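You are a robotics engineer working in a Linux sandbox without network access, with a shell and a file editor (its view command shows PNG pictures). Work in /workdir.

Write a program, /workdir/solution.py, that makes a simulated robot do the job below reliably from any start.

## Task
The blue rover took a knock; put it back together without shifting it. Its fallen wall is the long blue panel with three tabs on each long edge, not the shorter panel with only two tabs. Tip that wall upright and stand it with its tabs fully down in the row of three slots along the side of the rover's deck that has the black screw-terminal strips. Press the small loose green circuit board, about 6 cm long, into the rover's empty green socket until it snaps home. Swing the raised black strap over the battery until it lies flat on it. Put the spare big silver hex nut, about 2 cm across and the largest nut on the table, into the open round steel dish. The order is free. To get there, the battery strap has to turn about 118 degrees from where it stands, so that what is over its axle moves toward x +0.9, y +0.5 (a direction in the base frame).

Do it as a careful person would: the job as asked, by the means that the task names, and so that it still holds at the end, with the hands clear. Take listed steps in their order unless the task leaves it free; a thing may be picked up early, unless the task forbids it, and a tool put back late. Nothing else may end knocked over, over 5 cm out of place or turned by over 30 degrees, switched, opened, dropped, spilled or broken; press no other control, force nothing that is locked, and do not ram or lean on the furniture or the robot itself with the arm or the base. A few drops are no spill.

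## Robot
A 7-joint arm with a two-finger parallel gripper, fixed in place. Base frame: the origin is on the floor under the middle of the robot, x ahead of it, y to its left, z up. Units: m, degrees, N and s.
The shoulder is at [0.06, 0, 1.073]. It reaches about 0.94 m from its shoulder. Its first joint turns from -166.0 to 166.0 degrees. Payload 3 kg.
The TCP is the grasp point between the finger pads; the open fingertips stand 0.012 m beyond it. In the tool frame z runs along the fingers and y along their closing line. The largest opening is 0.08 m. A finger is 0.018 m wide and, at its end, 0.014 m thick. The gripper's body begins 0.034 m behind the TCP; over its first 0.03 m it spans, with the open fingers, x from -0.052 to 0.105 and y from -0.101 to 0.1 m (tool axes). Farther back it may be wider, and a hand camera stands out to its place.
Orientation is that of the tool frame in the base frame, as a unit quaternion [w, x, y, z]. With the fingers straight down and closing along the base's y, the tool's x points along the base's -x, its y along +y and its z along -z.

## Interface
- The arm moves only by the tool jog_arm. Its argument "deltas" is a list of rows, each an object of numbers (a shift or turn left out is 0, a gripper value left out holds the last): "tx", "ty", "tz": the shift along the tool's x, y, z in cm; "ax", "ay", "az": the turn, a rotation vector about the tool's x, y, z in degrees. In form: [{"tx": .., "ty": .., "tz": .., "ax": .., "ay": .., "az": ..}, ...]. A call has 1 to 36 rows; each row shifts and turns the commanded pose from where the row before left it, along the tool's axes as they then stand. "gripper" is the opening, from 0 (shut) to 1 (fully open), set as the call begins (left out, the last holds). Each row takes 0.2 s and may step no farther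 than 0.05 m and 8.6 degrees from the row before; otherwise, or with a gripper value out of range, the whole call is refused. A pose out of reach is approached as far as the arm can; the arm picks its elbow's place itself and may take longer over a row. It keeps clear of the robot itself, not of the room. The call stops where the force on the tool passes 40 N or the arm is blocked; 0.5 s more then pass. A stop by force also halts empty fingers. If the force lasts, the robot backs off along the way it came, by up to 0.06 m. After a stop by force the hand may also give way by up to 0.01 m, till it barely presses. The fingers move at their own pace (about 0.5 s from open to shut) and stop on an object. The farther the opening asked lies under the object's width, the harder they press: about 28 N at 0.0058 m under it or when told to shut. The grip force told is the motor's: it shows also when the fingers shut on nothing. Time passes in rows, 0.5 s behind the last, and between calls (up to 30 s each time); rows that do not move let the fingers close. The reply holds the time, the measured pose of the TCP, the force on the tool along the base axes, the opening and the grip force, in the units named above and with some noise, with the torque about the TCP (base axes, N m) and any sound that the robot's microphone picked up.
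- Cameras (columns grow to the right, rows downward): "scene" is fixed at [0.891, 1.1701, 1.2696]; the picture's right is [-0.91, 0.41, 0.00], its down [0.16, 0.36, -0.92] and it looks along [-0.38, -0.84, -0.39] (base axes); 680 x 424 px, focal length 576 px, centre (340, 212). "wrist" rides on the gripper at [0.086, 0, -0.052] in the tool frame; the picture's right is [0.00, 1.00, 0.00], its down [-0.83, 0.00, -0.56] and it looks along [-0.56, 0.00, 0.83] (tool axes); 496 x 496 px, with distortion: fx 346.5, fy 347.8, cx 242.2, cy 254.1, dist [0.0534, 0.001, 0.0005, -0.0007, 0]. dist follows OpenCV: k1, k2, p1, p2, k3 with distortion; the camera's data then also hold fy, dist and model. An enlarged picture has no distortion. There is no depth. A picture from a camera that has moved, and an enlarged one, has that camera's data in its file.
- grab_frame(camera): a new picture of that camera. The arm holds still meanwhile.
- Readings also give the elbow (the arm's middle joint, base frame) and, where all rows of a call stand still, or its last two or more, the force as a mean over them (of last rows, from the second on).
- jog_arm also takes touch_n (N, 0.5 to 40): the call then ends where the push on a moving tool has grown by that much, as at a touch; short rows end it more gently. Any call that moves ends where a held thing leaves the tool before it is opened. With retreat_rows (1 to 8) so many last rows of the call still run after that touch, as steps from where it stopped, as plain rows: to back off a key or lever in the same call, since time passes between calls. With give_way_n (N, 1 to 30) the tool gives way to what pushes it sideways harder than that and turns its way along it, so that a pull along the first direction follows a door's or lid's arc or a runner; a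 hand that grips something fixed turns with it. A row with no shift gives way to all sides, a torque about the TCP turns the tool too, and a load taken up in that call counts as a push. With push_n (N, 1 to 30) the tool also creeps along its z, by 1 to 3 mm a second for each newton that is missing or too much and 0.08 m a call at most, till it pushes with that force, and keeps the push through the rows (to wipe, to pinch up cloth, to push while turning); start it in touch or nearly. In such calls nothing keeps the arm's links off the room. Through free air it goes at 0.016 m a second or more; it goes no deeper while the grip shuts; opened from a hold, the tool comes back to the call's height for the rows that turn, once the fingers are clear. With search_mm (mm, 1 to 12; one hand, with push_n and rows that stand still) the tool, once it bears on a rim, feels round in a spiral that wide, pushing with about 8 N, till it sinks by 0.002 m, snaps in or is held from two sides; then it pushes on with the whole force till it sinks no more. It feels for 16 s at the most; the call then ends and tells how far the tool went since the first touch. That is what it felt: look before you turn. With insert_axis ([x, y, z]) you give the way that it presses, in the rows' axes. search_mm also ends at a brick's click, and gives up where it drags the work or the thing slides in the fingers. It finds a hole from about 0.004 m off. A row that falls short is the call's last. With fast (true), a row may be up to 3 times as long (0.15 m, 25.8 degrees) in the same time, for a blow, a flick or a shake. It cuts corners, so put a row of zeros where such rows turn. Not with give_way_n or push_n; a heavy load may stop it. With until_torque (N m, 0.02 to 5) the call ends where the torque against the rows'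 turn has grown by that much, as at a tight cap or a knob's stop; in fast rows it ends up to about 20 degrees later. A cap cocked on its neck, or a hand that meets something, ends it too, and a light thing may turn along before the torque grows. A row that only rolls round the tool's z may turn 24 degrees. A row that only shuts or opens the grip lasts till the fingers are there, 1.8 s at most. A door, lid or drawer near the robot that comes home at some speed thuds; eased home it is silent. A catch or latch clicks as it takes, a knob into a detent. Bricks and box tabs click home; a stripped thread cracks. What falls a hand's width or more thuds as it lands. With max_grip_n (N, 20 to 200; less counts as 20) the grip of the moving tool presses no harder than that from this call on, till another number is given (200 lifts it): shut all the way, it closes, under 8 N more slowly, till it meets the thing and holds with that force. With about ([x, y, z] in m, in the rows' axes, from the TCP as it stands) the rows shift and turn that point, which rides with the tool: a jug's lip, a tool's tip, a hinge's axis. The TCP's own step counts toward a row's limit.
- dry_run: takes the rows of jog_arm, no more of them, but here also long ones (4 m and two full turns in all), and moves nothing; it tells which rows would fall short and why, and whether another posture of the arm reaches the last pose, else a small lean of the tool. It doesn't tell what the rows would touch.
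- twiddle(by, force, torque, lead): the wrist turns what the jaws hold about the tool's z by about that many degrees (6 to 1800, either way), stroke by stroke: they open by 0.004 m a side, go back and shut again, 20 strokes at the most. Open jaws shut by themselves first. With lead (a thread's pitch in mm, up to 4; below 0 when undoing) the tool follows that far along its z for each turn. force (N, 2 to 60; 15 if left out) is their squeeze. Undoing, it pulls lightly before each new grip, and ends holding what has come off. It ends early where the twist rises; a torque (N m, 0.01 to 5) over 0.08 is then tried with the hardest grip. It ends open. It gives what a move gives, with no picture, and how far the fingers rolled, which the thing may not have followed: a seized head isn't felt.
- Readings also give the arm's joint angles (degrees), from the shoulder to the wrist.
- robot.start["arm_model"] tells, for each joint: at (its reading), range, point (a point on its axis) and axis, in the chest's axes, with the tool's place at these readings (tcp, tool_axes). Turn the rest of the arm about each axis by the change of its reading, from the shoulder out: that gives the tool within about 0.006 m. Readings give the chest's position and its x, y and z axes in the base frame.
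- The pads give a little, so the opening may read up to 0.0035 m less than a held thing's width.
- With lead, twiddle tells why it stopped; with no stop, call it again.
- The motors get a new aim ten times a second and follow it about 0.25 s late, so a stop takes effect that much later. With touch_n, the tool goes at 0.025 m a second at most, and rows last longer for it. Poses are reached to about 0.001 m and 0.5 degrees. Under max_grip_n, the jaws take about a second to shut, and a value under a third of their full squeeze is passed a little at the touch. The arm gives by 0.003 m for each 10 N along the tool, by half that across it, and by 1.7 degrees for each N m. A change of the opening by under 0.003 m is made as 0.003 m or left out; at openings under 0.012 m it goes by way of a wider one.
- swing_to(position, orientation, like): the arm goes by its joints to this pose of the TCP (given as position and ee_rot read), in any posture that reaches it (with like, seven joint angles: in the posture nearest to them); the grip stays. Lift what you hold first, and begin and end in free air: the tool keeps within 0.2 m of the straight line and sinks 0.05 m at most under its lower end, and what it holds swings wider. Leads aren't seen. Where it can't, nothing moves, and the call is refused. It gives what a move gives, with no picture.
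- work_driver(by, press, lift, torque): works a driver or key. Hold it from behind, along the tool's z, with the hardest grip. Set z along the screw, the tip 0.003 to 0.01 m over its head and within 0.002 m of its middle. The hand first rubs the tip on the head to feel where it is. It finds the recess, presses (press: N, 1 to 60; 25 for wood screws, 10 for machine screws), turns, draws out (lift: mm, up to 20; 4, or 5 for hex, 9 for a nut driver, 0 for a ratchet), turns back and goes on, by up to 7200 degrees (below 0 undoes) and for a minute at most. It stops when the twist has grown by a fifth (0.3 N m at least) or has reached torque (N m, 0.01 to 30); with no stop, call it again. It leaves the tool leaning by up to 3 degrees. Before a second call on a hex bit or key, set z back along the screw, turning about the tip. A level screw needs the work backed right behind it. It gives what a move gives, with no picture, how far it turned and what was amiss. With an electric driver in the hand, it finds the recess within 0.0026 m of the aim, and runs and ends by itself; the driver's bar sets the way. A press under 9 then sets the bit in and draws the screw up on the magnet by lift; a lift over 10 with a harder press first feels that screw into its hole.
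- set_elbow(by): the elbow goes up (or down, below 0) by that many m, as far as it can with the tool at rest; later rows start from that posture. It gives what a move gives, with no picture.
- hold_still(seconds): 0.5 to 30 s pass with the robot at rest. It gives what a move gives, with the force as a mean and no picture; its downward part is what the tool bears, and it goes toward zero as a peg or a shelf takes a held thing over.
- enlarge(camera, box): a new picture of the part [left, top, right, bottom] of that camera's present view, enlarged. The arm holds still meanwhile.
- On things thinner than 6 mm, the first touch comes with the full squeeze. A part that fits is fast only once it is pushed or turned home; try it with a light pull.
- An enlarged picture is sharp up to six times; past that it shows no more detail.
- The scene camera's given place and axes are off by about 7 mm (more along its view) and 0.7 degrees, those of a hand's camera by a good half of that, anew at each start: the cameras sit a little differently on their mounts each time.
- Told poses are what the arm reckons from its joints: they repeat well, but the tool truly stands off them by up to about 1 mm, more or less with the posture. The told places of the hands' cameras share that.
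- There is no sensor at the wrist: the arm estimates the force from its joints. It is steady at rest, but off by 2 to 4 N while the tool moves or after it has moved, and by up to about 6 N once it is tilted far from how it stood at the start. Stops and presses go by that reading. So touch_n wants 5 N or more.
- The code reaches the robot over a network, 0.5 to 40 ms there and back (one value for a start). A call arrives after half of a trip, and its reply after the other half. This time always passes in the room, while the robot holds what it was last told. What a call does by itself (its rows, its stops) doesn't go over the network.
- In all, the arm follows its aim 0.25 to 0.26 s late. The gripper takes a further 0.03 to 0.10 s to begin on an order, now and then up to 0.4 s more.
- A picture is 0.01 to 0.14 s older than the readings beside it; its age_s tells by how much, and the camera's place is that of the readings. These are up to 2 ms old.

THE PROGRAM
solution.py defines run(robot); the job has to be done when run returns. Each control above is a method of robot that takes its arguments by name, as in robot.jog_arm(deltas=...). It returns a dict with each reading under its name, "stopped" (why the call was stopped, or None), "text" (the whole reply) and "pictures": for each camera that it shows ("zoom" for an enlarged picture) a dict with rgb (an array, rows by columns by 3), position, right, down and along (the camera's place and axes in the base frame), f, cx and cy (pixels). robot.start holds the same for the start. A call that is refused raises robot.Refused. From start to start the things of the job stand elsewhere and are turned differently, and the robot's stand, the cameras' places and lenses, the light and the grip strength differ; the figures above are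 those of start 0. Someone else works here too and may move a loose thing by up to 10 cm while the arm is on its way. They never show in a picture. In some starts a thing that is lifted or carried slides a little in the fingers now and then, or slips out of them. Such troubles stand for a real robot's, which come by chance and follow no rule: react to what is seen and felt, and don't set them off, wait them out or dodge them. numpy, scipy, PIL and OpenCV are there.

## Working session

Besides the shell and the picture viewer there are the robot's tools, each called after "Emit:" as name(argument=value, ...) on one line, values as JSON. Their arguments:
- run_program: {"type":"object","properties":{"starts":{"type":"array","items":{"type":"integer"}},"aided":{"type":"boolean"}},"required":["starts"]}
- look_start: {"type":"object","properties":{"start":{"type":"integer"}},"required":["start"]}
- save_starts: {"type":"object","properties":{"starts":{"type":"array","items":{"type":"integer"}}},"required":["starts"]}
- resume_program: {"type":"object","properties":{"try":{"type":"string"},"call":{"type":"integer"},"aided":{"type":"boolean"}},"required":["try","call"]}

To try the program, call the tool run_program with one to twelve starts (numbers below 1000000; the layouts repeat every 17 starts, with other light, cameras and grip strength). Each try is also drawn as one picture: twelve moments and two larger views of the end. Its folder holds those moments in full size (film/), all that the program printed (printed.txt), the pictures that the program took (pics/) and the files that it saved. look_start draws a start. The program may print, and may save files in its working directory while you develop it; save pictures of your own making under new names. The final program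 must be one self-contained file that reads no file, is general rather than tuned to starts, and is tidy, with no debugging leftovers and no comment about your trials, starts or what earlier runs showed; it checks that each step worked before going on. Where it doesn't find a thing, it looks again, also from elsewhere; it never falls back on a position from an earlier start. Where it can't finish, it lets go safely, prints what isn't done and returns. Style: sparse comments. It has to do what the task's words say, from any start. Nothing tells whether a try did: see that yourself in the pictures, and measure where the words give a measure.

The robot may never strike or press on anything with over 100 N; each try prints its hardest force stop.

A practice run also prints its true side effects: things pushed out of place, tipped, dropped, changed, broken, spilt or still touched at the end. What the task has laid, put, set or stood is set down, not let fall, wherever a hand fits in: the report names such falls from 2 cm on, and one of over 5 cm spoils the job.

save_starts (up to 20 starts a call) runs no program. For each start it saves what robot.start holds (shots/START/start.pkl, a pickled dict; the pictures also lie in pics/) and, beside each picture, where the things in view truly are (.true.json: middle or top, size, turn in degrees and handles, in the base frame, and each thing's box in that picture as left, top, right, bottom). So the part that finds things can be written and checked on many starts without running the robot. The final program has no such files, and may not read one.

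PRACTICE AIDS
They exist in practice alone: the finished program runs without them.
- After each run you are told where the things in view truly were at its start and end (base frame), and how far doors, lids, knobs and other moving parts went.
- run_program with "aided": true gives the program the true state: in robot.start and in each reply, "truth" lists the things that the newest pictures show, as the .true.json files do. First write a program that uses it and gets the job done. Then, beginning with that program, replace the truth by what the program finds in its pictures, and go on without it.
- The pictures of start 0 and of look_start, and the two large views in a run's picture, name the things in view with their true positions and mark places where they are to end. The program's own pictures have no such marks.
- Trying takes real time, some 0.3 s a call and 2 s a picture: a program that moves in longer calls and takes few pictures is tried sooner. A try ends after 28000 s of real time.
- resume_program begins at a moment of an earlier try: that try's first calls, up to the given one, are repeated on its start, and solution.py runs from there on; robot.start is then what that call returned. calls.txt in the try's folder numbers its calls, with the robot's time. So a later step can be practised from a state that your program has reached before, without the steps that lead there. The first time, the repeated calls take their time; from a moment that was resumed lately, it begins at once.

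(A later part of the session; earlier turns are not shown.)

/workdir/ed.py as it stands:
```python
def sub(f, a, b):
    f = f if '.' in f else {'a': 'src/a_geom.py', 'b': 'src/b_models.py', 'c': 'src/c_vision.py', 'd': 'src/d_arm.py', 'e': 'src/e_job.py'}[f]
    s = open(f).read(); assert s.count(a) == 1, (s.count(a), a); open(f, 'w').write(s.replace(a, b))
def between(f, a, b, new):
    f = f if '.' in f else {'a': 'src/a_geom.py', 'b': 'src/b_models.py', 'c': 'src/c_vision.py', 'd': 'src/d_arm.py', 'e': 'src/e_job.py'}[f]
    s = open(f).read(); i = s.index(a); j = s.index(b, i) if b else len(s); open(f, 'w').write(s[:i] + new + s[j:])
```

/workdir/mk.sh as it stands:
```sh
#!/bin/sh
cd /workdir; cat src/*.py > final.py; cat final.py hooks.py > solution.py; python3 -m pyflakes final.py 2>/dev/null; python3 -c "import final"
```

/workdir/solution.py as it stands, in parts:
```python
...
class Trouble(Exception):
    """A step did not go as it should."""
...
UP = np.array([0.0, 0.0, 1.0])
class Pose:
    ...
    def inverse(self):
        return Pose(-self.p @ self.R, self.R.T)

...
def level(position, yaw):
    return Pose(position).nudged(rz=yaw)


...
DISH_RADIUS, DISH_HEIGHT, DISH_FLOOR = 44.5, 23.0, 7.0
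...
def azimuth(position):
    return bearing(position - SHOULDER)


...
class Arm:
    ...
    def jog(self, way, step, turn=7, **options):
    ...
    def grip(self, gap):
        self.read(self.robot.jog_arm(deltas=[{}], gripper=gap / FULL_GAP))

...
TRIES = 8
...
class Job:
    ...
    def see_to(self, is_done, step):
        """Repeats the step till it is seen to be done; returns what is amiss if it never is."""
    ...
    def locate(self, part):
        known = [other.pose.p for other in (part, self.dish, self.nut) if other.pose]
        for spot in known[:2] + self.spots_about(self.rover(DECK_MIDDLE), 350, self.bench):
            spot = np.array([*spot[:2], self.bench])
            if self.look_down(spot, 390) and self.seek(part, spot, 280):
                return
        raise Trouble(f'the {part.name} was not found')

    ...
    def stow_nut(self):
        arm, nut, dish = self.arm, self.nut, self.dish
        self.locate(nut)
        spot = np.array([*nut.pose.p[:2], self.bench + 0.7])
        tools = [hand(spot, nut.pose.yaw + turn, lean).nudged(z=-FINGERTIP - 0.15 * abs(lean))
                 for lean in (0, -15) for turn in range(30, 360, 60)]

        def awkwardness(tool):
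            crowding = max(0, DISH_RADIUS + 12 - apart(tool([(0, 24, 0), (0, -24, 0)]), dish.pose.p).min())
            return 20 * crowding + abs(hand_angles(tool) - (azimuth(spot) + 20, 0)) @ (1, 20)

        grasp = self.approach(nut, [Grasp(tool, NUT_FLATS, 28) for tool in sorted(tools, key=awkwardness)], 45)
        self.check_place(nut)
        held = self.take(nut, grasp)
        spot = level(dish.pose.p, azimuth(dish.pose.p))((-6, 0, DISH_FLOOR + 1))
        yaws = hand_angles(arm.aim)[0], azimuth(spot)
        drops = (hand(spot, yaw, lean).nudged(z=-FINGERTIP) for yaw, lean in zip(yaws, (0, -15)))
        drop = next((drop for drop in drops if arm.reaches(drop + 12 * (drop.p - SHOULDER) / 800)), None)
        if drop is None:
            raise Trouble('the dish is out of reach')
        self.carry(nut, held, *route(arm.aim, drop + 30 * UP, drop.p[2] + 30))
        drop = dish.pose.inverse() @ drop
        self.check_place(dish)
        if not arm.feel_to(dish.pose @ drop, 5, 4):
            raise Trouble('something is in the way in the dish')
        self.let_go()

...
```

```bash
cd /workdir && for s in 4 11 18 13; do echo == $s; grep  "pattern\|fit top\|_wall \|wall_is_home.*True" runs/026_start$s/trace.txt | cut -c1-150; grep -c " rub " runs/026_start$s/trace.txt; done; grep -A12 "take (board" runs/026_start11/trace.txt | cut -c1-170 | head -24
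```

```text
== 4
v33 find_wall None <[-85.73 324.96 -78.65] z[0. 0. 1.] yaw89.78> x[0. 1. 0.]
v34 tip_wall () -> None
  pattern 0 0 0.70 at0 0.70
  pattern 0 0 0.71 at0 0.71
  pattern 0 0 0.65 at0 0.65
  pattern 0 0 0.69 at0 0.69
v44 slot_wall 
v44 stand_wall () -> None
   fit top v45 0.77 <[512.48 205.77 849.15] z[-0.87 -0.5  -0.01] yaw-60.08>
v46 wall_is_home () -> True
0
== 11
v39 find_wall None <[-85.71 325.96 -78.65] z[0. 0. 1.] yaw89.71> x[0.01 1.   0.  ]
v42 find_wall None <[-104.46  267.54  -78.65] z[0. 0. 1.] yaw88.66> x[0.02 1.   0.  ]
v43 shift_wall () -> None
v45 find_wall None <[-85.32 326.53 -78.65] z[0. 0. 1.] yaw89.74> x[0. 1. 0.]
v46 tip_wall () -> None
  pattern 1 0 0.58 at0 0.58
  pattern 1 0 0.60 at0 0.60
  pattern 1 0 0.58 at0 0.58
  pattern 1 0 0.60 at0 0.60
v56 slot_wall 
v56 stand_wall () -> None
   fit top v57 0.84 <[442.44 206.1  849.27] z[-0.86 -0.5  -0.01] yaw-59.68>
v58 wall_is_home () -> True
2
== 18
v39 find_wall None <[-84.85 325.86 -78.65] z[0. 0. 1.] yaw89.70> x[0.01 1.   0.  ]
v40 tip_wall () -> None
  pattern 0 0 0.43 at0 0.43
  pattern 0 0 0.45 at0 0.45
  pattern 0 0 0.44 at0 0.44
  pattern 0 0 0.42 at0 0.42
v50 slot_wall 
v50 stand_wall () -> None
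   fit top v51 0.82 <[512.06 276.93 849.2 ] z[-0.86 -0.51 -0.02] yaw-59.38>
v52 wall_is_home () -> True
0
== 13
v37 find_wall None <[-86.93 325.02 -78.65] z[0. 0. 1.] yaw89.64> x[0.01 1.   0.  ]
v38 tip_wall () -> None
  pattern 0 0 0.53 at0 0.53
  pattern 0 0 0.48 at0 0.48
  pattern 0 0 0.50 at0 0.50
  pattern 1 0 0.51 at0 0.51
v48 slot_wall 
v48 stand_wall () -> None
   fit top v49 0.82 <[511.7  277.27 849.52] z[-0.87 -0.5  -0.  ] yaw-59.88>
v50 wall_is_home () -> True
9
v22 take (board) -> <[-1.39  0.   12.38] z[ 0.  0. -1.] yaw-180.00>
v22 settle err [ 0.12 -0.23 -0.09] [-0.06 -0.1   0.15]
v22 feel_to True err [ 0.53 -0.34 -0.19] [-0.06 -0.1   0.15] at [568.7 342.3 861.4] F[-2.3  0.2  1. ] gap 19.5 row 7: the force on the tool chang
v22 grip (26.50) at [568.7 342.4 861.3] F[-2.4  0.2  1.5] gap 26.6 
v25 trace_board True <[-0.22  0.54  0.24] z[-0.01 -0.01  1.  ] yaw6.61>
v25 board_is_on (<[569.94 340.87 848.83] z[0. 0. 1.] yaw-59.60>) -> False
seat_board() RAISED Trouble('the board lies beside its seat')
v25 grip (80.00) at [561.  356.8 992.6] F[-0.5 -0.1  0.4] gap 80.0 
   fit rover v26 0.86 <[438.22 211.73 824.86] z[0. 0. 1.] yaw30.14>
v27 measure_rover <[-0.16  0.74 -0.25] z[0. 0. 1.] yaw-0.37>
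v30 trace_board True <[-0.04  0.56  0.89] z[-0.01 -0.    1.  ] yaw6.52>
v30 board_is_on (<[570.3  340.92 848.56] z[0. 0. 1.] yaw-59.86>) -> False
v30 settle err [0.28 0.13 0.37] [0.28 0.02 0.  ]
--
v30 take (board) -> <[-4.76 -0.   13.23] z[ 0. -0. -1.] yaw180.00>
v30 settle err [-0.29 -0.02  0.09] [-0.14  0.21 -0.11]
v30 feel_to True err [-0.08  0.21 -0.91] [-0.14  0.21 -0.11] at [568.2 345.1 862.7] F[-1.4 -1.4  0.8] gap 7.8 row 7: the force on the tool chang
v30 grip (14.80) at [567.7 344.9 862.7] F[-1.3 -1.   1. ] gap 14.9 
v33 trace_board True <[ 0.68  0.31 -0.94] z[-0.  0.  1.] yaw-0.11>
v33 board_is_on (<[570.3  340.92 848.56] z[0. 0. 1.] yaw-59.86>) -> True
v33 settle err [-0.31 -0.3   0.06] [ 0.31  0.09 -0.  ]
v33 feel_to True err [-0.22 -0.25 -1.34] [ 0.31  0.09 -0.  ] at [570.2 340.6 864.8] F[-0.7 -0.1  0.7] gap 0.0 row 6: the force on the tool chang
v33 press (10,) at [570.9 341.1 864.5] F[-4.  -2.  10.2] gap 0.0 
v33 press (14,) at [570.9 341.1 864.4] F[-3.6 -2.1 13.7] gap 0.0 
```

```bash
cd /workdir && python3 - <<'EOF'
from ed import *
sub('e', "spot = level(dish.pose.p, azimuth(dish.pose.p))((-6, 0, DISH_FLOOR + 1))", "spot = dish.pose.p + UP * (DISH_FLOOR + 1)")
EOF
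cat > h_wall.py <<'EOF'

# ---- practice harness: forced wall drops
def _truth(job, name):
    r = job.arm.robot.grab_frame(camera='wrist')
    for t in r.get('truth', []):
        if t['name'] == name: return job.rover.inverse()(1000 * np.array(t['centre'])).round(1), round(t['yaw'] - job.rover.yaw), t.get('tilt')
_carry = Job.carry
def _carry2(self, part, held, *way):
    arm = self.arm
    if part is self.wall and DROPS and len(way) == 1:
        a, b = self.rover.inverse()(arm.aim.p), self.rover.inverse()(way[0].p)
        if b[1] < DROPS[0] <= a[1] and abs(a[0]) < 10:
            u = DROPS.pop(0)
            _carry(self, part, held, way[0] + self.rover.R[:, 1] * (u + 15 - b[1]))
            arm.jog([arm.aim + self.rover.R[:, 1] * -28], 14, gripper=0.3)
            part.pose = arm.pose @ held
            arm.jog([arm.aim + 30 * UP], 14); arm.grip(0)
            raise Trouble(f'forced drop at {u}')
    return _carry(self, part, held, *way)
Job.carry = _carry2
_fw = Job.find_wall
def _fw2(self):
    try: _fw(self)
    finally:
        w = self.rover.inverse() @ self.wall.pose
        print(' est', w.p.round(1), 'x', w.R[:, 0], 'y', w.R[:, 1], 'true', _truth(self, 'slotted wall panel'))
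Job.find_wall = _fw2
def run(robot):
    global DROPS, TRIES
    rng = np.random.default_rng(int(robot.start['pictures']['wrist']['f'] * 1000))
    DROPS = [int(u) for u in rng.uniform((140, 20, 140), (300, 160, 260))]
    job = Job(robot)
    job.see_to(lambda: job.rover, job.find_rover)
    job.locate(job.dish)
    print(job.see_to(job.wall_is_home, job.stand_wall))
EOF
./mk.sh; cat h_wall.py >> solution.py
```

```text
(no output)
```

Emit:
run_program(starts=[1,2,3,5], aided=true)

```text
start 1: the program ran to its end; ended at 484 s after 450 calls; force stops 0; side effects: none; picture: runs/027_start1/film.png
truly, at the start (base frame, m): slotted wall panel middle [0.269, 0.518, 0.746], turned -60.0 degrees; far deck slots top [0.508, 0.282, 0.812], turned 120.0 degrees; rover chassis middle [0.574, 0.429, 0.805], turned 120.0 degrees; battery strap middle [0.61, 0.269, 0.88], turned to 120.0 degrees (shut -3.0, open 170.0); nut middle [0.403, 0.615, 0.744], turned 135.0 degrees; steel parts dish middle [0.332, 0.709, 0.752], turned 137.0 degrees; motor nut middle [0.573, 0.241, 0.827], turned 120.0 degrees; motor nut middle [0.595, 0.254, 0.827], turned 120.0 degrees; motor nut middle [0.587, 0.214, 0.827], turned 120.0 degrees; rover battery middle [0.636, 0.307, 0.839], turned 120.0 degrees; motor nut middle [0.611, 0.226, 0.827], turned 120.0 degrees
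truly, at the end (base frame, m): slotted wall panel middle [0.304, 0.544, 0.777], turned 120.0 degrees; far deck slots top [0.508, 0.282, 0.812], turned 120.0 degrees; rover chassis middle [0.574, 0.429, 0.805], turned 120.0 degrees; battery strap middle [0.61, 0.269, 0.88], turned to 120.0 degrees (shut -3.0, open 170.0); nut middle [0.403, 0.615, 0.744], turned 135.0 degrees; steel parts dish middle [0.332, 0.709, 0.752], turned 137.0 degrees; motor nut middle [0.587, 0.214, 0.827], turned 120.0 degrees; motor nut middle [0.573, 0.241, 0.827], turned 120.0 degrees; motor nut middle [0.611, 0.226, 0.827], turned 120.0 degrees; drive wheel middle [0.555, 0.212, 0.778], turned to 0.0 degrees (shut 0.0, open 360.0); motor nut middle [0.595, 0.254, 0.827], turned 120.0 degrees; balance wire middle [0.693, 0.156, 0.798]; balance wire middle [0.696, 0.157, 0.799]; balance wire middle [0.698, 0.158, 0.798]; balance wire middle [0.701, 0.16, 0.798]; balance board middle [0.661, 0.032, 0.744], turned 135.0 degrees
truly, parts that move: battery strap turns from -3 (shut) to 170 (open) degrees: 120 at the start, 120 to 120 on the way, 120 at the end; drive wheel turns from 0 (shut) to 360 (open) degrees: 0 at the start, 0 to 0 on the way, 0 at the end; test button slides from 0 (shut) to 1 (open) mm: -0 at the start, -0 to -0 on the way, -0 at the end; brass wool slides from 0 (shut) to 11 (open) mm: -0 at the start, -0 to -0 on the way, -0 at the end; work lamp switch slides from 0 (shut) to 8 (open) mm: 8 at the start, 8 to 8 on the way, 8 at the end; drive wheel turns from 0 (shut) to 360 (open) degrees: 0 at the start, 0 to 0 on the way, 0 at the end; drive wheel turns from 0 (shut) to 360 (open) degrees: 0 at the start, 0 to 0 on the way, 0 at the end; light switch slides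 from 0 (shut) to 3 (open) mm: 0 at the start, 0 to 0 on the way, 0 at the end
 est [-86.8 325.1 -78.6] x [0.01 1.   0.  ] y [-1.    0.01  0.  ] true (array([-87.3, 324.6, -78.7]), -90, 90)
T: forced drop at 226 [ -1. 214. 111.]
 est [ -0.7 213.3  51.4] x [-0.01 -1.   -0.  ] y [-0. -0.  1.] true (array([  2.4, 246.4, -14.7]), 89, 22)
T: the wall was not found [-205. -157.  223.]
 est [ -0.7 213.3  51.4] x [-0.01 -1.   -0.  ] y [-0. -0.  1.] true (array([  2.4, 246.4, -14.7]), 89, 22)
T: the wall was not found [-204. -158.  221.]
 est [ -0.7 213.3  51.4] x [-0.01 -1.   -0.  ] y [-0. -0.  1.] true (array([  2.4, 246.4, -14.7]), 89, 22)
T: the wall was not found [-203. -158.  222.]
 est [ -0.7 213.3  51.4] x [-0.01 -1.   -0.  ] y [-0. -0.  1.] true (array([  2.4, 246.4, -14.7]), 89, 22)
T: the wall was not found [-203. -158.  221.]
 est [  0.9 241.  -17.7] x [-0.03 -0.95  0.32] y [0.03 0.32 0.95] true (array([  2.4, 246.4, -14.7]), 89, 22)
T: there is no way to the wall [ 11. 104. 211.]
 est [  1.8 243.8 -22.1] x [-0.03 -0.95  0.31] y [0.   0.31 0.95] true (array([  2.4, 246.4, -14.7]), 89, 22)
 est [-43.5 328.9 -48.8] x [-0. -1.  0.] y [ 0. -0.  1.] true (array([-44. , 329.3, -47.7]), 90, 0)
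T: there is no way to the wall [ 1. 16. 74.]
 est [-43.5 328.9 -48.8] x [-0. -1.  0.] y [ 0. -0.  1.] true (array([-44. , 329.3, -47.7]), 90, 0)
T: the wall was not found [-203. -158.  222.]
the wall was not found

start 2: the program ran to its end; ended at 660 s after 521 calls; force stops 0; side effects: none; picture: runs/027_start2/film.png
truly, at the start (base frame, m): slotted wall panel middle [0.198, 0.518, 0.746], turned -60.0 degrees; rover chassis middle [0.504, 0.429, 0.805], turned 120.0 degrees; battery strap middle [0.54, 0.269, 0.88], turned to 120.0 degrees (shut -3.0, open 170.0); nut middle [0.332, 0.615, 0.744], turned 135.0 degrees; steel parts dish middle [0.283, 0.72, 0.752], turned -36.0 degrees; motor nut middle [0.517, 0.214, 0.827], turned 120.0 degrees; motor nut middle [0.503, 0.241, 0.827], turned 120.0 degrees; motor nut middle [0.54, 0.226, 0.827], turned 120.0 degrees; motor nut middle [0.524, 0.254, 0.827], turned 120.0 degrees; drive wheel middle [0.484, 0.212, 0.778], turned to 0.0 degrees (shut 0.0, open 360.0); balance board middle [0.59, 0.032, 0.744], turned 135.0 degrees; balance wire middle [0.622, 0.156, 0.798]; balance wire middle [0.625, 0.157, 0.799]; balance wire middle [0.627, 0.158, 0.798]; balance wire middle [0.63, 0.16, 0.798]; balance board lead middle [0.624, 0.003, 0.746]
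truly, at the end (base frame, m): slotted wall panel middle [0.23, 0.536, 0.777], turned 121.0 degrees; far deck slots top [0.438, 0.282, 0.812], turned 120.0 degrees; rover chassis middle [0.504, 0.429, 0.805], turned 120.0 degrees; battery strap middle [0.54, 0.269, 0.88], turned to 120.0 degrees (shut -3.0, open 170.0); nut middle [0.332, 0.615, 0.744], turned 135.0 degrees; steel parts dish middle [0.283, 0.72, 0.752], turned -36.0 degrees; motor nut middle [0.517, 0.214, 0.827], turned 120.0 degrees; motor nut middle [0.503, 0.241, 0.827], turned 120.0 degrees; motor nut middle [0.54, 0.226, 0.827], turned 120.0 degrees; motor nut middle [0.524, 0.254, 0.827], turned 120.0 degrees; drive wheel middle [0.484, 0.212, 0.778], turned to 0.0 degrees (shut 0.0, open 360.0); balance wire middle [0.622, 0.156, 0.798]; balance wire middle [0.625, 0.157, 0.799]; balance wire middle [0.627, 0.158, 0.798]; balance wire middle [0.63, 0.16, 0.798]; rover battery middle [0.565, 0.307, 0.839], turned 120.0 degrees
truly, parts that move: battery strap turns from -3 (shut) to 170 (open) degrees: 120 at the start, 120 to 120 on the way, 120 at the end; drive wheel turns from 0 (shut) to 360 (open) degrees: 0 at the start, 0 to 0 on the way, 0 at the end; test button slides from 0 (shut) to 1 (open) mm: -0 at the start, -0 to -0 on the way, -0 at the end; brass wool slides from 0 (shut) to 11 (open) mm: -0 at the start, -0 to -0 on the way, -0 at the end; work lamp switch slides from 0 (shut) to 8 (open) mm: 8 at the start, 8 to 8 on the way, 8 at the end; drive wheel turns from 0 (shut) to 360 (open) degrees: 0 at the start, 0 to 0 on the way, 0 at the end; drive wheel turns from 0 (shut) to 360 (open) degrees: 0 at the start, 0 to 0 on the way, 0 at the end; light switch slides from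 0 (shut) to 3 (open) mm: 0 at the start, 0 to 0 on the way, 0 at the end
 est [-85.4 324.5 -78.6] x [0.01 1.   0.  ] y [-1.    0.01  0.  ] true (array([-85.5, 326. , -79.2]), -91, 90)
T: a move ended early (stopped in row 18: the held thing left the tool; t [-43. 324.  12.]
 est [-40.8 326.2 -48.8] x [0.97 0.24 0.  ] y [-0.  0.  1.] true (array([-41. , 326.5, -48.2]), -167, 0)
 est [-42.7 323.7 -48.8] x [-0.  1.  0.] y [-0. -0.  1.] true (array([-42.6, 323.9, -48.2]), -91, 0)
T: forced drop at 226 [ -1. 213. 110.]
 est [ -0.4 214.7  50.6] x [ 0. -1. -0.] y [-0. -0.  1.] true (array([ -3.3, 250.7, -16.2]), 92, 22)
T: the wall was not found [-178. -162.  217.]
 est [ -0.4 214.7  50.6] x [ 0. -1. -0.] y [-0. -0.  1.] true (array([ -3.3, 250.7, -16.2]), 92, 22)
T: the wall was not found [-178. -162.  217.]
 est [ -0.4 214.7  50.6] x [ 0. -1. -0.] y [-0. -0.  1.] true (array([ -3.3, 250.7, -16.2]), 92, 22)
T: the wall was not found [-179. -161.  216.]
 est [ -3.5 250.  -16.3] x [ 0.04 -0.93  0.37] y [0.   0.37 0.93] true (array([ -3.3, 250.7, -16.2]), 92, 22)
 est [-48.9 324.4 -48.8] x [-0. -1.  0.] y [ 0. -0.  1.] true (array([-48.8, 325.2, -48.2]), 89, 0)
T: the wall has slid in the fingers [ -1. 159.  82.]
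 est [ -0.9 158.9  50.7] x [ 0. -1. -0.] y [ 0. -0.  1.] true (array([-48.8, 325.2, -48.2]), 90, 0)
T: the wall was not found [-179. -162.  215.]
 est [ -0.9 158.9  50.7] x [ 0. -1. -0.] y [ 0. -0.  1.] true (array([-48.8, 325.2, -48.2]), 90, 0)
T: the wall was not found [-177. -161.  216.]
the wall was not found

start 3: the program ran to its end; ended at 572 s after 510 calls; force stops 0; side effects: none; picture: runs/027_start3/film.png
truly, at the start (base frame, m): slotted wall panel middle [0.269, 0.447, 0.746], turned -60.0 degrees; far deck slots top [0.508, 0.211, 0.812], turned 120.0 degrees; rover chassis middle [0.574, 0.358, 0.805], turned 120.0 degrees; battery strap middle [0.61, 0.198, 0.88], turned to 120.0 degrees (shut -3.0, open 170.0); nut middle [0.403, 0.544, 0.744], turned 135.0 degrees; steel parts dish middle [0.359, 0.651, 0.752], turned -41.0 degrees; work lamp switch middle [0.113, 0.515, 0.774], slid to 0.008 (shut 0.0, open 0.008); alcohol pad tin middle [0.184, 0.651, 0.749], turned 135.0 degrees; work lamp cord middle [0.077, 0.63, 0.754]; work lamp plug middle [-0.002, 0.641, 0.782], turned 135.0 degrees; brass wool middle [0.17, 0.735, 0.76], slid to -0.0 (shut 0.0, open 0.011); brass wool pot middle [0.17, 0.735, 0.752], turned 135.0 degrees; nail brush middle [0.297, 0.735, 0.757], turned -155.0 degrees; soldering station plug middle [-0.076, 0.716, 0.782], turned 135.0 degrees; controller module middle [0.446, 0.474, 0.742], turned 135.0 degrees; wire offcut middle [0.379, 0.716, 0.741], turned -116.0 degrees
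truly, at the end (base frame, m): slotted wall panel middle [0.442, 0.327, 0.862], turned 121.0 degrees; far deck slots top [0.508, 0.211, 0.812], turned 120.0 degrees; rover chassis middle [0.574, 0.358, 0.805], turned 120.0 degrees; battery strap middle [0.61, 0.198, 0.88], turned to 120.0 degrees (shut -3.0, open 170.0); nut middle [0.403, 0.544, 0.744], turned 135.0 degrees; steel parts dish middle [0.359, 0.651, 0.752], turned -41.0 degrees; motor nut middle [0.587, 0.143, 0.827], turned 120.0 degrees; motor nut middle [0.573, 0.17, 0.827], turned 120.0 degrees; drive wheel middle [0.555, 0.142, 0.778], turned to 0.0 degrees (shut 0.0, open 360.0); rover battery middle [0.636, 0.236, 0.839], turned 120.0 degrees; balance wire middle [0.693, 0.085, 0.798]; balance wire middle [0.696, 0.086, 0.799]; balance wire middle [0.698, 0.088, 0.798]; balance wire middle [0.701, 0.089, 0.798]; balance board middle [0.661, -0.039, 0.744], turned 135.0 degrees; battery power lead middle [0.737, 0.089, 0.799]
truly, parts that move: battery strap turns from -3 (shut) to 170 (open) degrees: 120 at the start, 120 to 120 on the way, 120 at the end; work lamp switch slides from 0 (shut) to 8 (open) mm: 8 at the start, 8 to 8 on the way, 8 at the end; brass wool slides from 0 (shut) to 11 (open) mm: -0 at the start, -0 to -0 on the way, -0 at the end; drive wheel turns from 0 (shut) to 360 (open) degrees: 0 at the start, 0 to 0 on the way, 0 at the end; drive wheel turns from 0 (shut) to 360 (open) degrees: 0 at the start, 0 to 0 on the way, 0 at the end; drive wheel turns from 0 (shut) to 360 (open) degrees: 0 at the start, 0 to 0 on the way, 0 at the end; test button slides from 0 (shut) to 1 (open) mm: -0 at the start, -0 to -0 on the way, -0 at the end; glue gun switch slides from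 0 (shut) to 8 (open) mm: 0 at the start, 0 to 0 on the way, 0 at the end
 est [-86.1 325.  -78.6] x [0.01 1.   0.  ] y [-1.    0.01  0.  ] true (array([-86.1, 324.7, -78.1]), -91, 90)
T: forced drop at 226 [  0. 213. 112.]
 est [  0.4 213.7  50.7] x [ 0. -1. -0.] y [ 0. -0.  1.] true (array([  1.3, 246.5, -14.1]), 89, 22)
T: the wall was not found [-194. -116.  209.]
 est [  0.4 213.7  50.7] x [ 0. -1. -0.] y [ 0. -0.  1.] true (array([  1.3, 246.5, -14.1]), 89, 22)
T: the wall was not found [-195. -115.  210.]
 est [  0.8 245.9 -15.5] x [-0.   -0.92  0.38] y [0.   0.38 0.92] true (array([  1.3, 246.5, -14.1]), 89, 22)
 est [-43.4 324.5 -48.8] x [-0. -1.  0.] y [ 0. -0.  1.] true (array([-43.1, 324.9, -47.1]), 89, 0)
T: forced drop at 118 [  1. 106. 112.]
 est [  1.3 105.4  52.1] x [ 0. -1. -0.] y [-0.01 -0.    1.  ] true (array([  1.9, 133.5,  37.9]), 90, 0)
T: the wall was not found [-194. -116.  210.]
 est [  1.3 105.4  52.1] x [ 0. -1. -0.] y [-0.01 -0.    1.  ] true (array([  1.9, 133.5,  37.9]), 90, 0)
T: the wall was not found [-193. -116.  208.]
 est [  1.3 105.4  52.1] x [ 0. -1. -0.] y [-0.01 -0.    1.  ] true (array([  1.9, 133.5,  37.9]), 90, 0)
T: the wall was not found [-194. -116.  209.]
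 est [  1.3 105.4  52.1] x [ 0. -1. -0.] y [-0.01 -0.    1.  ] true (array([  1.9, 133.5,  37.9]), 90, 0)
T: the wall was not found [-195. -116.  210.]
the wall was not found

start 5: the program ran to its end; ended at 531 s after 417 calls; force stops 0; side effects: none; picture: runs/027_start5/film.png
truly, at the start (base frame, m): slotted wall panel middle [0.234, 0.482, 0.746], turned -60.0 degrees; rover chassis middle [0.539, 0.393, 0.805], turned 120.0 degrees; battery strap middle [0.575, 0.234, 0.88], turned to 120.0 degrees (shut -3.0, open 170.0); nut middle [0.368, 0.58, 0.744], turned 135.0 degrees; steel parts dish middle [0.32, 0.685, 0.752], turned 142.0 degrees; motor nut middle [0.552, 0.179, 0.827], turned 120.0 degrees; motor nut middle [0.538, 0.205, 0.827], turned 120.0 degrees; motor nut middle [0.575, 0.19, 0.827], turned 120.0 degrees; motor nut middle [0.559, 0.219, 0.827], turned 120.0 degrees; drive wheel middle [0.52, 0.177, 0.778], turned to 0.0 degrees (shut 0.0, open 360.0); balance wire middle [0.657, 0.121, 0.798]; balance wire middle [0.66, 0.121, 0.799]; balance board middle [0.626, -0.004, 0.744], turned 135.0 degrees; balance wire middle [0.663, 0.123, 0.798]; balance wire middle [0.665, 0.124, 0.798]; balance board lead middle [0.66, -0.032, 0.746]
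truly, at the end (base frame, m): slotted wall panel middle [0.253, 0.497, 0.746], turned 121.0 degrees; rover chassis middle [0.539, 0.393, 0.805], turned 120.0 degrees; battery strap middle [0.575, 0.234, 0.88], turned to 120.0 degrees (shut -3.0, open 170.0); nut middle [0.368, 0.58, 0.744], turned 135.0 degrees; steel parts dish middle [0.32, 0.685, 0.752], turned 142.0 degrees; controller module middle [0.41, 0.509, 0.742], turned 135.0 degrees; work lamp switch middle [0.078, 0.55, 0.774], slid to 0.008 (shut 0.0, open 0.008); alcohol pad tin middle [0.148, 0.686, 0.749], turned 135.0 degrees; nail brush middle [0.262, 0.771, 0.757], turned -155.0 degrees; work lamp cord middle [0.041, 0.665, 0.754]; brass wool pot middle [0.134, 0.771, 0.752], turned 135.0 degrees; work lamp plug middle [-0.037, 0.677, 0.782], turned 135.0 degrees; timber stand middle [0.595, 0.286, 0.776], turned 120.0 degrees; rover battery middle [0.6, 0.271, 0.839], turned 120.0 degrees; mandrel card middle [0.678, 0.547, 0.742], turned 136.0 degrees; cordless glue gun middle [0.684, 0.64, 0.754], turned 96.0 degrees
truly, parts that move: battery strap turns from -3 (shut) to 170 (open) degrees: 120 at the start, 120 to 120 on the way, 120 at the end; drive wheel turns from 0 (shut) to 360 (open) degrees: 0 at the start, 0 to 0 on the way, 0 at the end; test button slides from 0 (shut) to 1 (open) mm: -0 at the start, -0 to -0 on the way, -0 at the end; work lamp switch slides from 0 (shut) to 8 (open) mm: 8 at the start, 8 to 8 on the way, 8 at the end; brass wool slides from 0 (shut) to 11 (open) mm: -0 at the start, -0 to -0 on the way, -0 at the end; drive wheel turns from 0 (shut) to 360 (open) degrees: 0 at the start, 0 to 0 on the way, 0 at the end; drive wheel turns from 0 (shut) to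 360 (open) degrees: 0 at the start, 0 to 0 on the way, 0 at the end; glue gun switch slides from 0 (shut) to 8 (open) mm: 0 at the start, 0 to 0 on the way, 0 at the end
 est [-89.4 324.5 -78.6] x [0. 1. 0.] y [-1.  0.  0.] true (array([-89.8, 321.7, -78.4]), -90, 90)
T: forced drop at 226 [ -2. 213. 112.]
 est [ -1.  213.6  51.2] x [-0.01 -1.   -0.01] y [ 0.   -0.01  1.  ] true (array([ -2.4, 247. , -15.4]), 90, 22)
T: the wall was not found [-184. -142.  208.]
 est [ -1.  213.6  51.2] x [-0.01 -1.   -0.01] y [ 0.   -0.01  1.  ] true (array([ -2.4, 247. , -15.4]), 90, 22)
T: the wall was not found [-183. -142.  208.]
 est [ -1.  213.6  51.2] x [-0.01 -1.   -0.01] y [ 0.   -0.01  1.  ] true (array([ -2.4, 247. , -15.4]), 90, 22)
T: the wall was not found [-184. -142.  209.]
 est [ -2.4 247.3 -15.8] x [-0.01 -0.93  0.38] y [0.01 0.38 0.93] true (array([ -2.4, 247. , -15.4]), 90, 22)
 est [-46.9 323.4 -48.8] x [-0. -1.  0.] y [ 0. -0.  1.] true (array([-47.6, 322.7, -47.4]), 90, 0)
T: a move ended early (stopped in row 6: the held thing left the tool; th [ -0. 322.  82.]
 est [-47.5 322.4 -78.6] x [-0.05 -1.   -0.  ] y [-1.    0.05  0.  ] true (array([-47.2, 321.4, -78.4]), 87, 90)
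T: a move ended early (stopped in row 9: the held thing left the tool; th [-89. 326. -45.]
 est [-82.9 325.2 -78.6] x [-0.06 -1.   -0.  ] y [-1.    0.06  0.  ] true (array([-83.8, 324. , -78.4]), 87, 90)
T: a move ended early (stopped in row 5: the held thing left the tool; th [ -7. 322.  69.]
 est [-66.2 313.2 -78.6] x [-0.15 -0.99  0.  ] y [-0.99  0.15  0.  ] true (array([-66.1, 312.6, -78.4]), 82, 90)
 est [-88.6 325.5 -78.6] x [-0.01 -1.    0.  ] y [-1.    0.01  0.  ] true (array([-89.2, 324.8, -78.4]), 90, 90)
T: a move ended early (stopped in row 14: the held thing left the tool; t [-59. 319.  -3.]
a move ended early (stopped in row 14: the held thing left the tool; the commanded pose is now the measured one)
```

```bash
cd /workdir && grep -v " rub " runs/027_start5/trace.txt | awk '/shift_wall/{f=1} f' | cut -c1-200 | head -42; echo; grep -B8 -A3 "no way" runs/027_start1/trace.txt | tail -22 | cut -c1-180; echo; grep "pattern\|!!" runs/027_start2/trace.txt | cut -c1-200
```

```text
v66 shift_wall () -> None
   fit wall v68 0.95 <[270.26 504.96 776.57] z[-0.87 -0.5   0.  ] yaw-60.13>
v71 trace_wall True <[-46.91 323.44 -48.8 ] z[-1.  0.  0.] yaw-90.12> x[-0. -1.  0.]
v71 find_wall None <[-46.91 323.44 -48.8 ] z[-1.  0.  0.] yaw-90.12> x[-0. -1.  0.]
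   fit rover v72 0.96 <[473.25 246.9  824.71] z[0. 0. 1.] yaw29.86>
v74 measure_rover <[-0.04 -1.53  0.32] z[0. 0. 1.] yaw-0.12>
   fit wall v75 0.99 <[270.51 504.77 775.59] z[-0.87 -0.5   0.  ] yaw-60.27>
v75 feel_to True err [-1.24  1.01  1.29] [ 0.06  0.1  -0.01] at [272.  504.2 805.8] F[-0.8  0.   1.3] gap 39.8 
v75 grip (0) at [271.6 503.3 805.8] F[-0.4  0.5  1.2] gap 12.6 
v75 take (wall) -> <[ 1.77 -0.   30.21] z[ 0. -1.  0.] yaw-179.99>
  pattern 0 0 0.85 at0 0.85
  !! None stopped in row 6: the held thing left the tool; the commanded pose is now the measured one at [311.6 527.  906.2] F[-0.4 -0.2  0.4] gap 0.0 row 6: the held thing left the too
slot_wall() RAISED Trouble('a move ended early (stopped in row 6: the held thing left the tool; the commanded pose is now the measured one)')
stand_wall() RAISED Trouble('a move ended early (stopped in row 6: the held thing left the tool; the commanded pose is now the measured one)')
v78 grip (7.00) at [311.6 527.  906.2] F[-0.3 -0.4  0.2] gap 5.9 
v78 wall_is_home () -> False
   fit wall v80 0.94 <[270.24 503.74 745.74] z[-0. -0. -1.] yaw-62.98>
v80 find_wall None <[-47.54 322.38 -78.65] z[-0.  0. -1.] yaw-92.97> x[-0.05 -1.   -0.  ]
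   fit wall v81 0.98 <[270.87 503.33 745.74] z[-0. -0. -1.] yaw-63.00>
v81 feel_to True err [-0.72 -0.07 -0.36] [-0.1   0.06 -0.07] at [270.6 504.  753.2] F[-1.1 -0.6  1.1] gap 79.9 
v81 grip (0) at [270.5 503.9 753.2] F[-1.4 -0.7  1.6] gap 73.1 
v81 take (wall) -> <[0.67 0.   7.46] z[-0. -0.  1.] yaw0.07>
  !! None stopped in row 9: the held thing left the tool; the commanded pose is now the measured one at [232.3 486.1 778.9] F[-0.5 -0.8  1.3] gap 11.3 row 9: the held thing left the too
shift_wall() RAISED Trouble('a move ended early (stopped in row 9: the held thing left the tool; the commanded pose is now the measured one)')
stand_wall() RAISED Trouble('a move ended early (stopped in row 9: the held thing left the tool; the commanded pose is now the measured one)')
v81 feel_to True err [  0.58  -0.65 -11.6 ] [ 0.1  -0.06  0.09] at [233.5 485.1 764.8] F[ 0.1 -0.2  1. ] gap 0.0 row 13: the force on the tool chan
v81 grip (7.00) at [232.7 485.5 764.9] F[ 0.5 -0.1  0.3] gap 5.9 
v81 wall_is_home () -> False
   fit wall v83 0.96 <[238.2  488.53 745.74] z[-0. -0. -1.] yaw-63.30>
v83 find_wall None <[-82.89 325.22 -78.65] z[-0.  0. -1.] yaw-93.29> x[-0.06 -1.   -0.  ]
   fit wall v84 1.00 <[237.89 487.32 745.74] z[-0. -0. -1.] yaw-63.38>
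v84 feel_to True err [-0.06 -0.83  0.45] [-0.03 -0.11 -0.3 ] at [204.4 464.2 755.5] F[-1.5  0.2  0.8] gap 56.0 
v84 grip (0) at [204.3 464.2 755.5] F[-0.2 -0.8  2.4] gap 36.5 
v84 take (wall) -> <[27.58 -6.5  31.11] z[-0.57 -0.    0.82] yaw90.30>
v84 feel_to True err [ 0.16 -0.47 -1.1 ] [-0.12  0.02 -0.04] at [288.6 506.  816.6] F[-1.1 -0.3 -1.1] gap 36.5 row 4: the force on the tool chang
v84 grip (58) at [288.6 506.  816.6] F[-1.  -0.3 -1. ] gap 57.6 
v84 tip_wall () -> None
   fit rover v85 0.97 <[473.11 247.43 824.45] z[0. 0. 1.] yaw29.89>
v87 measure_rover <[ 0.1  -1.01  0.06] z[0. 0. 1.] yaw-0.09>
   fit wall v88 1.00 <[278.47 508.33 775.59] z[-0.9  -0.44 -0.  ] yaw-64.04>
v88 feel_to True err [-0.14 -0.7   0.99] [0.06 0.1  0.07] at [277.9 507.9 806.1] F[-1.1  1.  -0.1] gap 39.6 
v88 grip (0) at [278.  507.9 806.2] F[-0.8  1.1  0. ] gap 12.6 

   fit wall v75 0.56 <[387.38 490.53 807.02] z[-0.88 -0.48  0.02] yaw-61.21>
v77 trace_wall True <[  0.85 240.98 -17.69] z[-1.    0.04  0.02] yaw-91.62> x[-0.03 -0.95  0.32]
v77 find_wall None <[  0.85 240.98 -17.69] z[-1.    0.04  0.02] yaw-91.62> x[-0.03 -0.95  0.32]
shift_wall() RAISED Trouble('there is no way to the wall')
stand_wall() RAISED Trouble('there is no way to the wall')
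v77 grip (80.00) at [ 465.6  378.1 1036. ] F[-1.2  0.1 -2.2] gap 79.5 
v77 wall_is_home () -> False
   fit wall v79 0.49 <[386.74 493.48 802.57] z[-0.88 -0.48 -0.01] yaw-61.23>
--
v82 feel_to True err [-0.35 -0.36  1.17] [ 0.1  -0.53  0.11] at [306.  540.8 804.9] F[-0.1 -0.2 -0.8] gap 12.5 row 23: the force on the tool chan
v82 grip (19.50) at [305.9 540.4 805. ] F[-0.5 -0.6 -0.1] gap 19.5 
v82 shift_wall () -> None
   fit wall v84 0.99 <[304.66 543.88 776.07] z[-0.86 -0.5  -0.  ] yaw-59.73>
v86 trace_wall True <[-43.48 328.86 -48.8 ] z[-1.  0.  0.] yaw-90.14> x[-0. -1.  0.]
v86 find_wall None <[-43.48 328.86 -48.8 ] z[-1.  0.  0.] yaw-90.14> x[-0. -1.  0.]
   fit rover v87 0.98 <[508.12 282.3  824.74] z[0. 0. 1.] yaw30.41>
v89 measure_rover <[-0.43  0.28  0.03] z[0. 0. 1.] yaw-0.00>
slot_wall() RAISED Trouble('there is no way to the wall')
stand_wall() RAISED Trouble('there is no way to the wall')
v89 grip (80.00) at [501.  296.6 898.6] F[-0.1 -0.4 -1.4] gap 79.5 
v89 wall_is_home () -> False
v90 trace_wall False <[-43.48 328.86 -48.8 ] z[-1.  0.  0.] yaw-90.14> x[-0. -1.  0.]

  !! None stopped in row 18: the held thing left the tool; the commanded pose is now the measured one at [235.6 537.9 837.3] F[ 2.1 -2.4  0.2] gap 0.0 row 18: the held thing left the to
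  pattern 0 0 0.62 at0 0.62
  pattern 0 0 0.63 at0 0.63
  pattern 0 0 0.90 at0 0.90
  pattern 0 0 0.86 at0 0.86
  pattern 25 -3 0.30 at0 0.13
```

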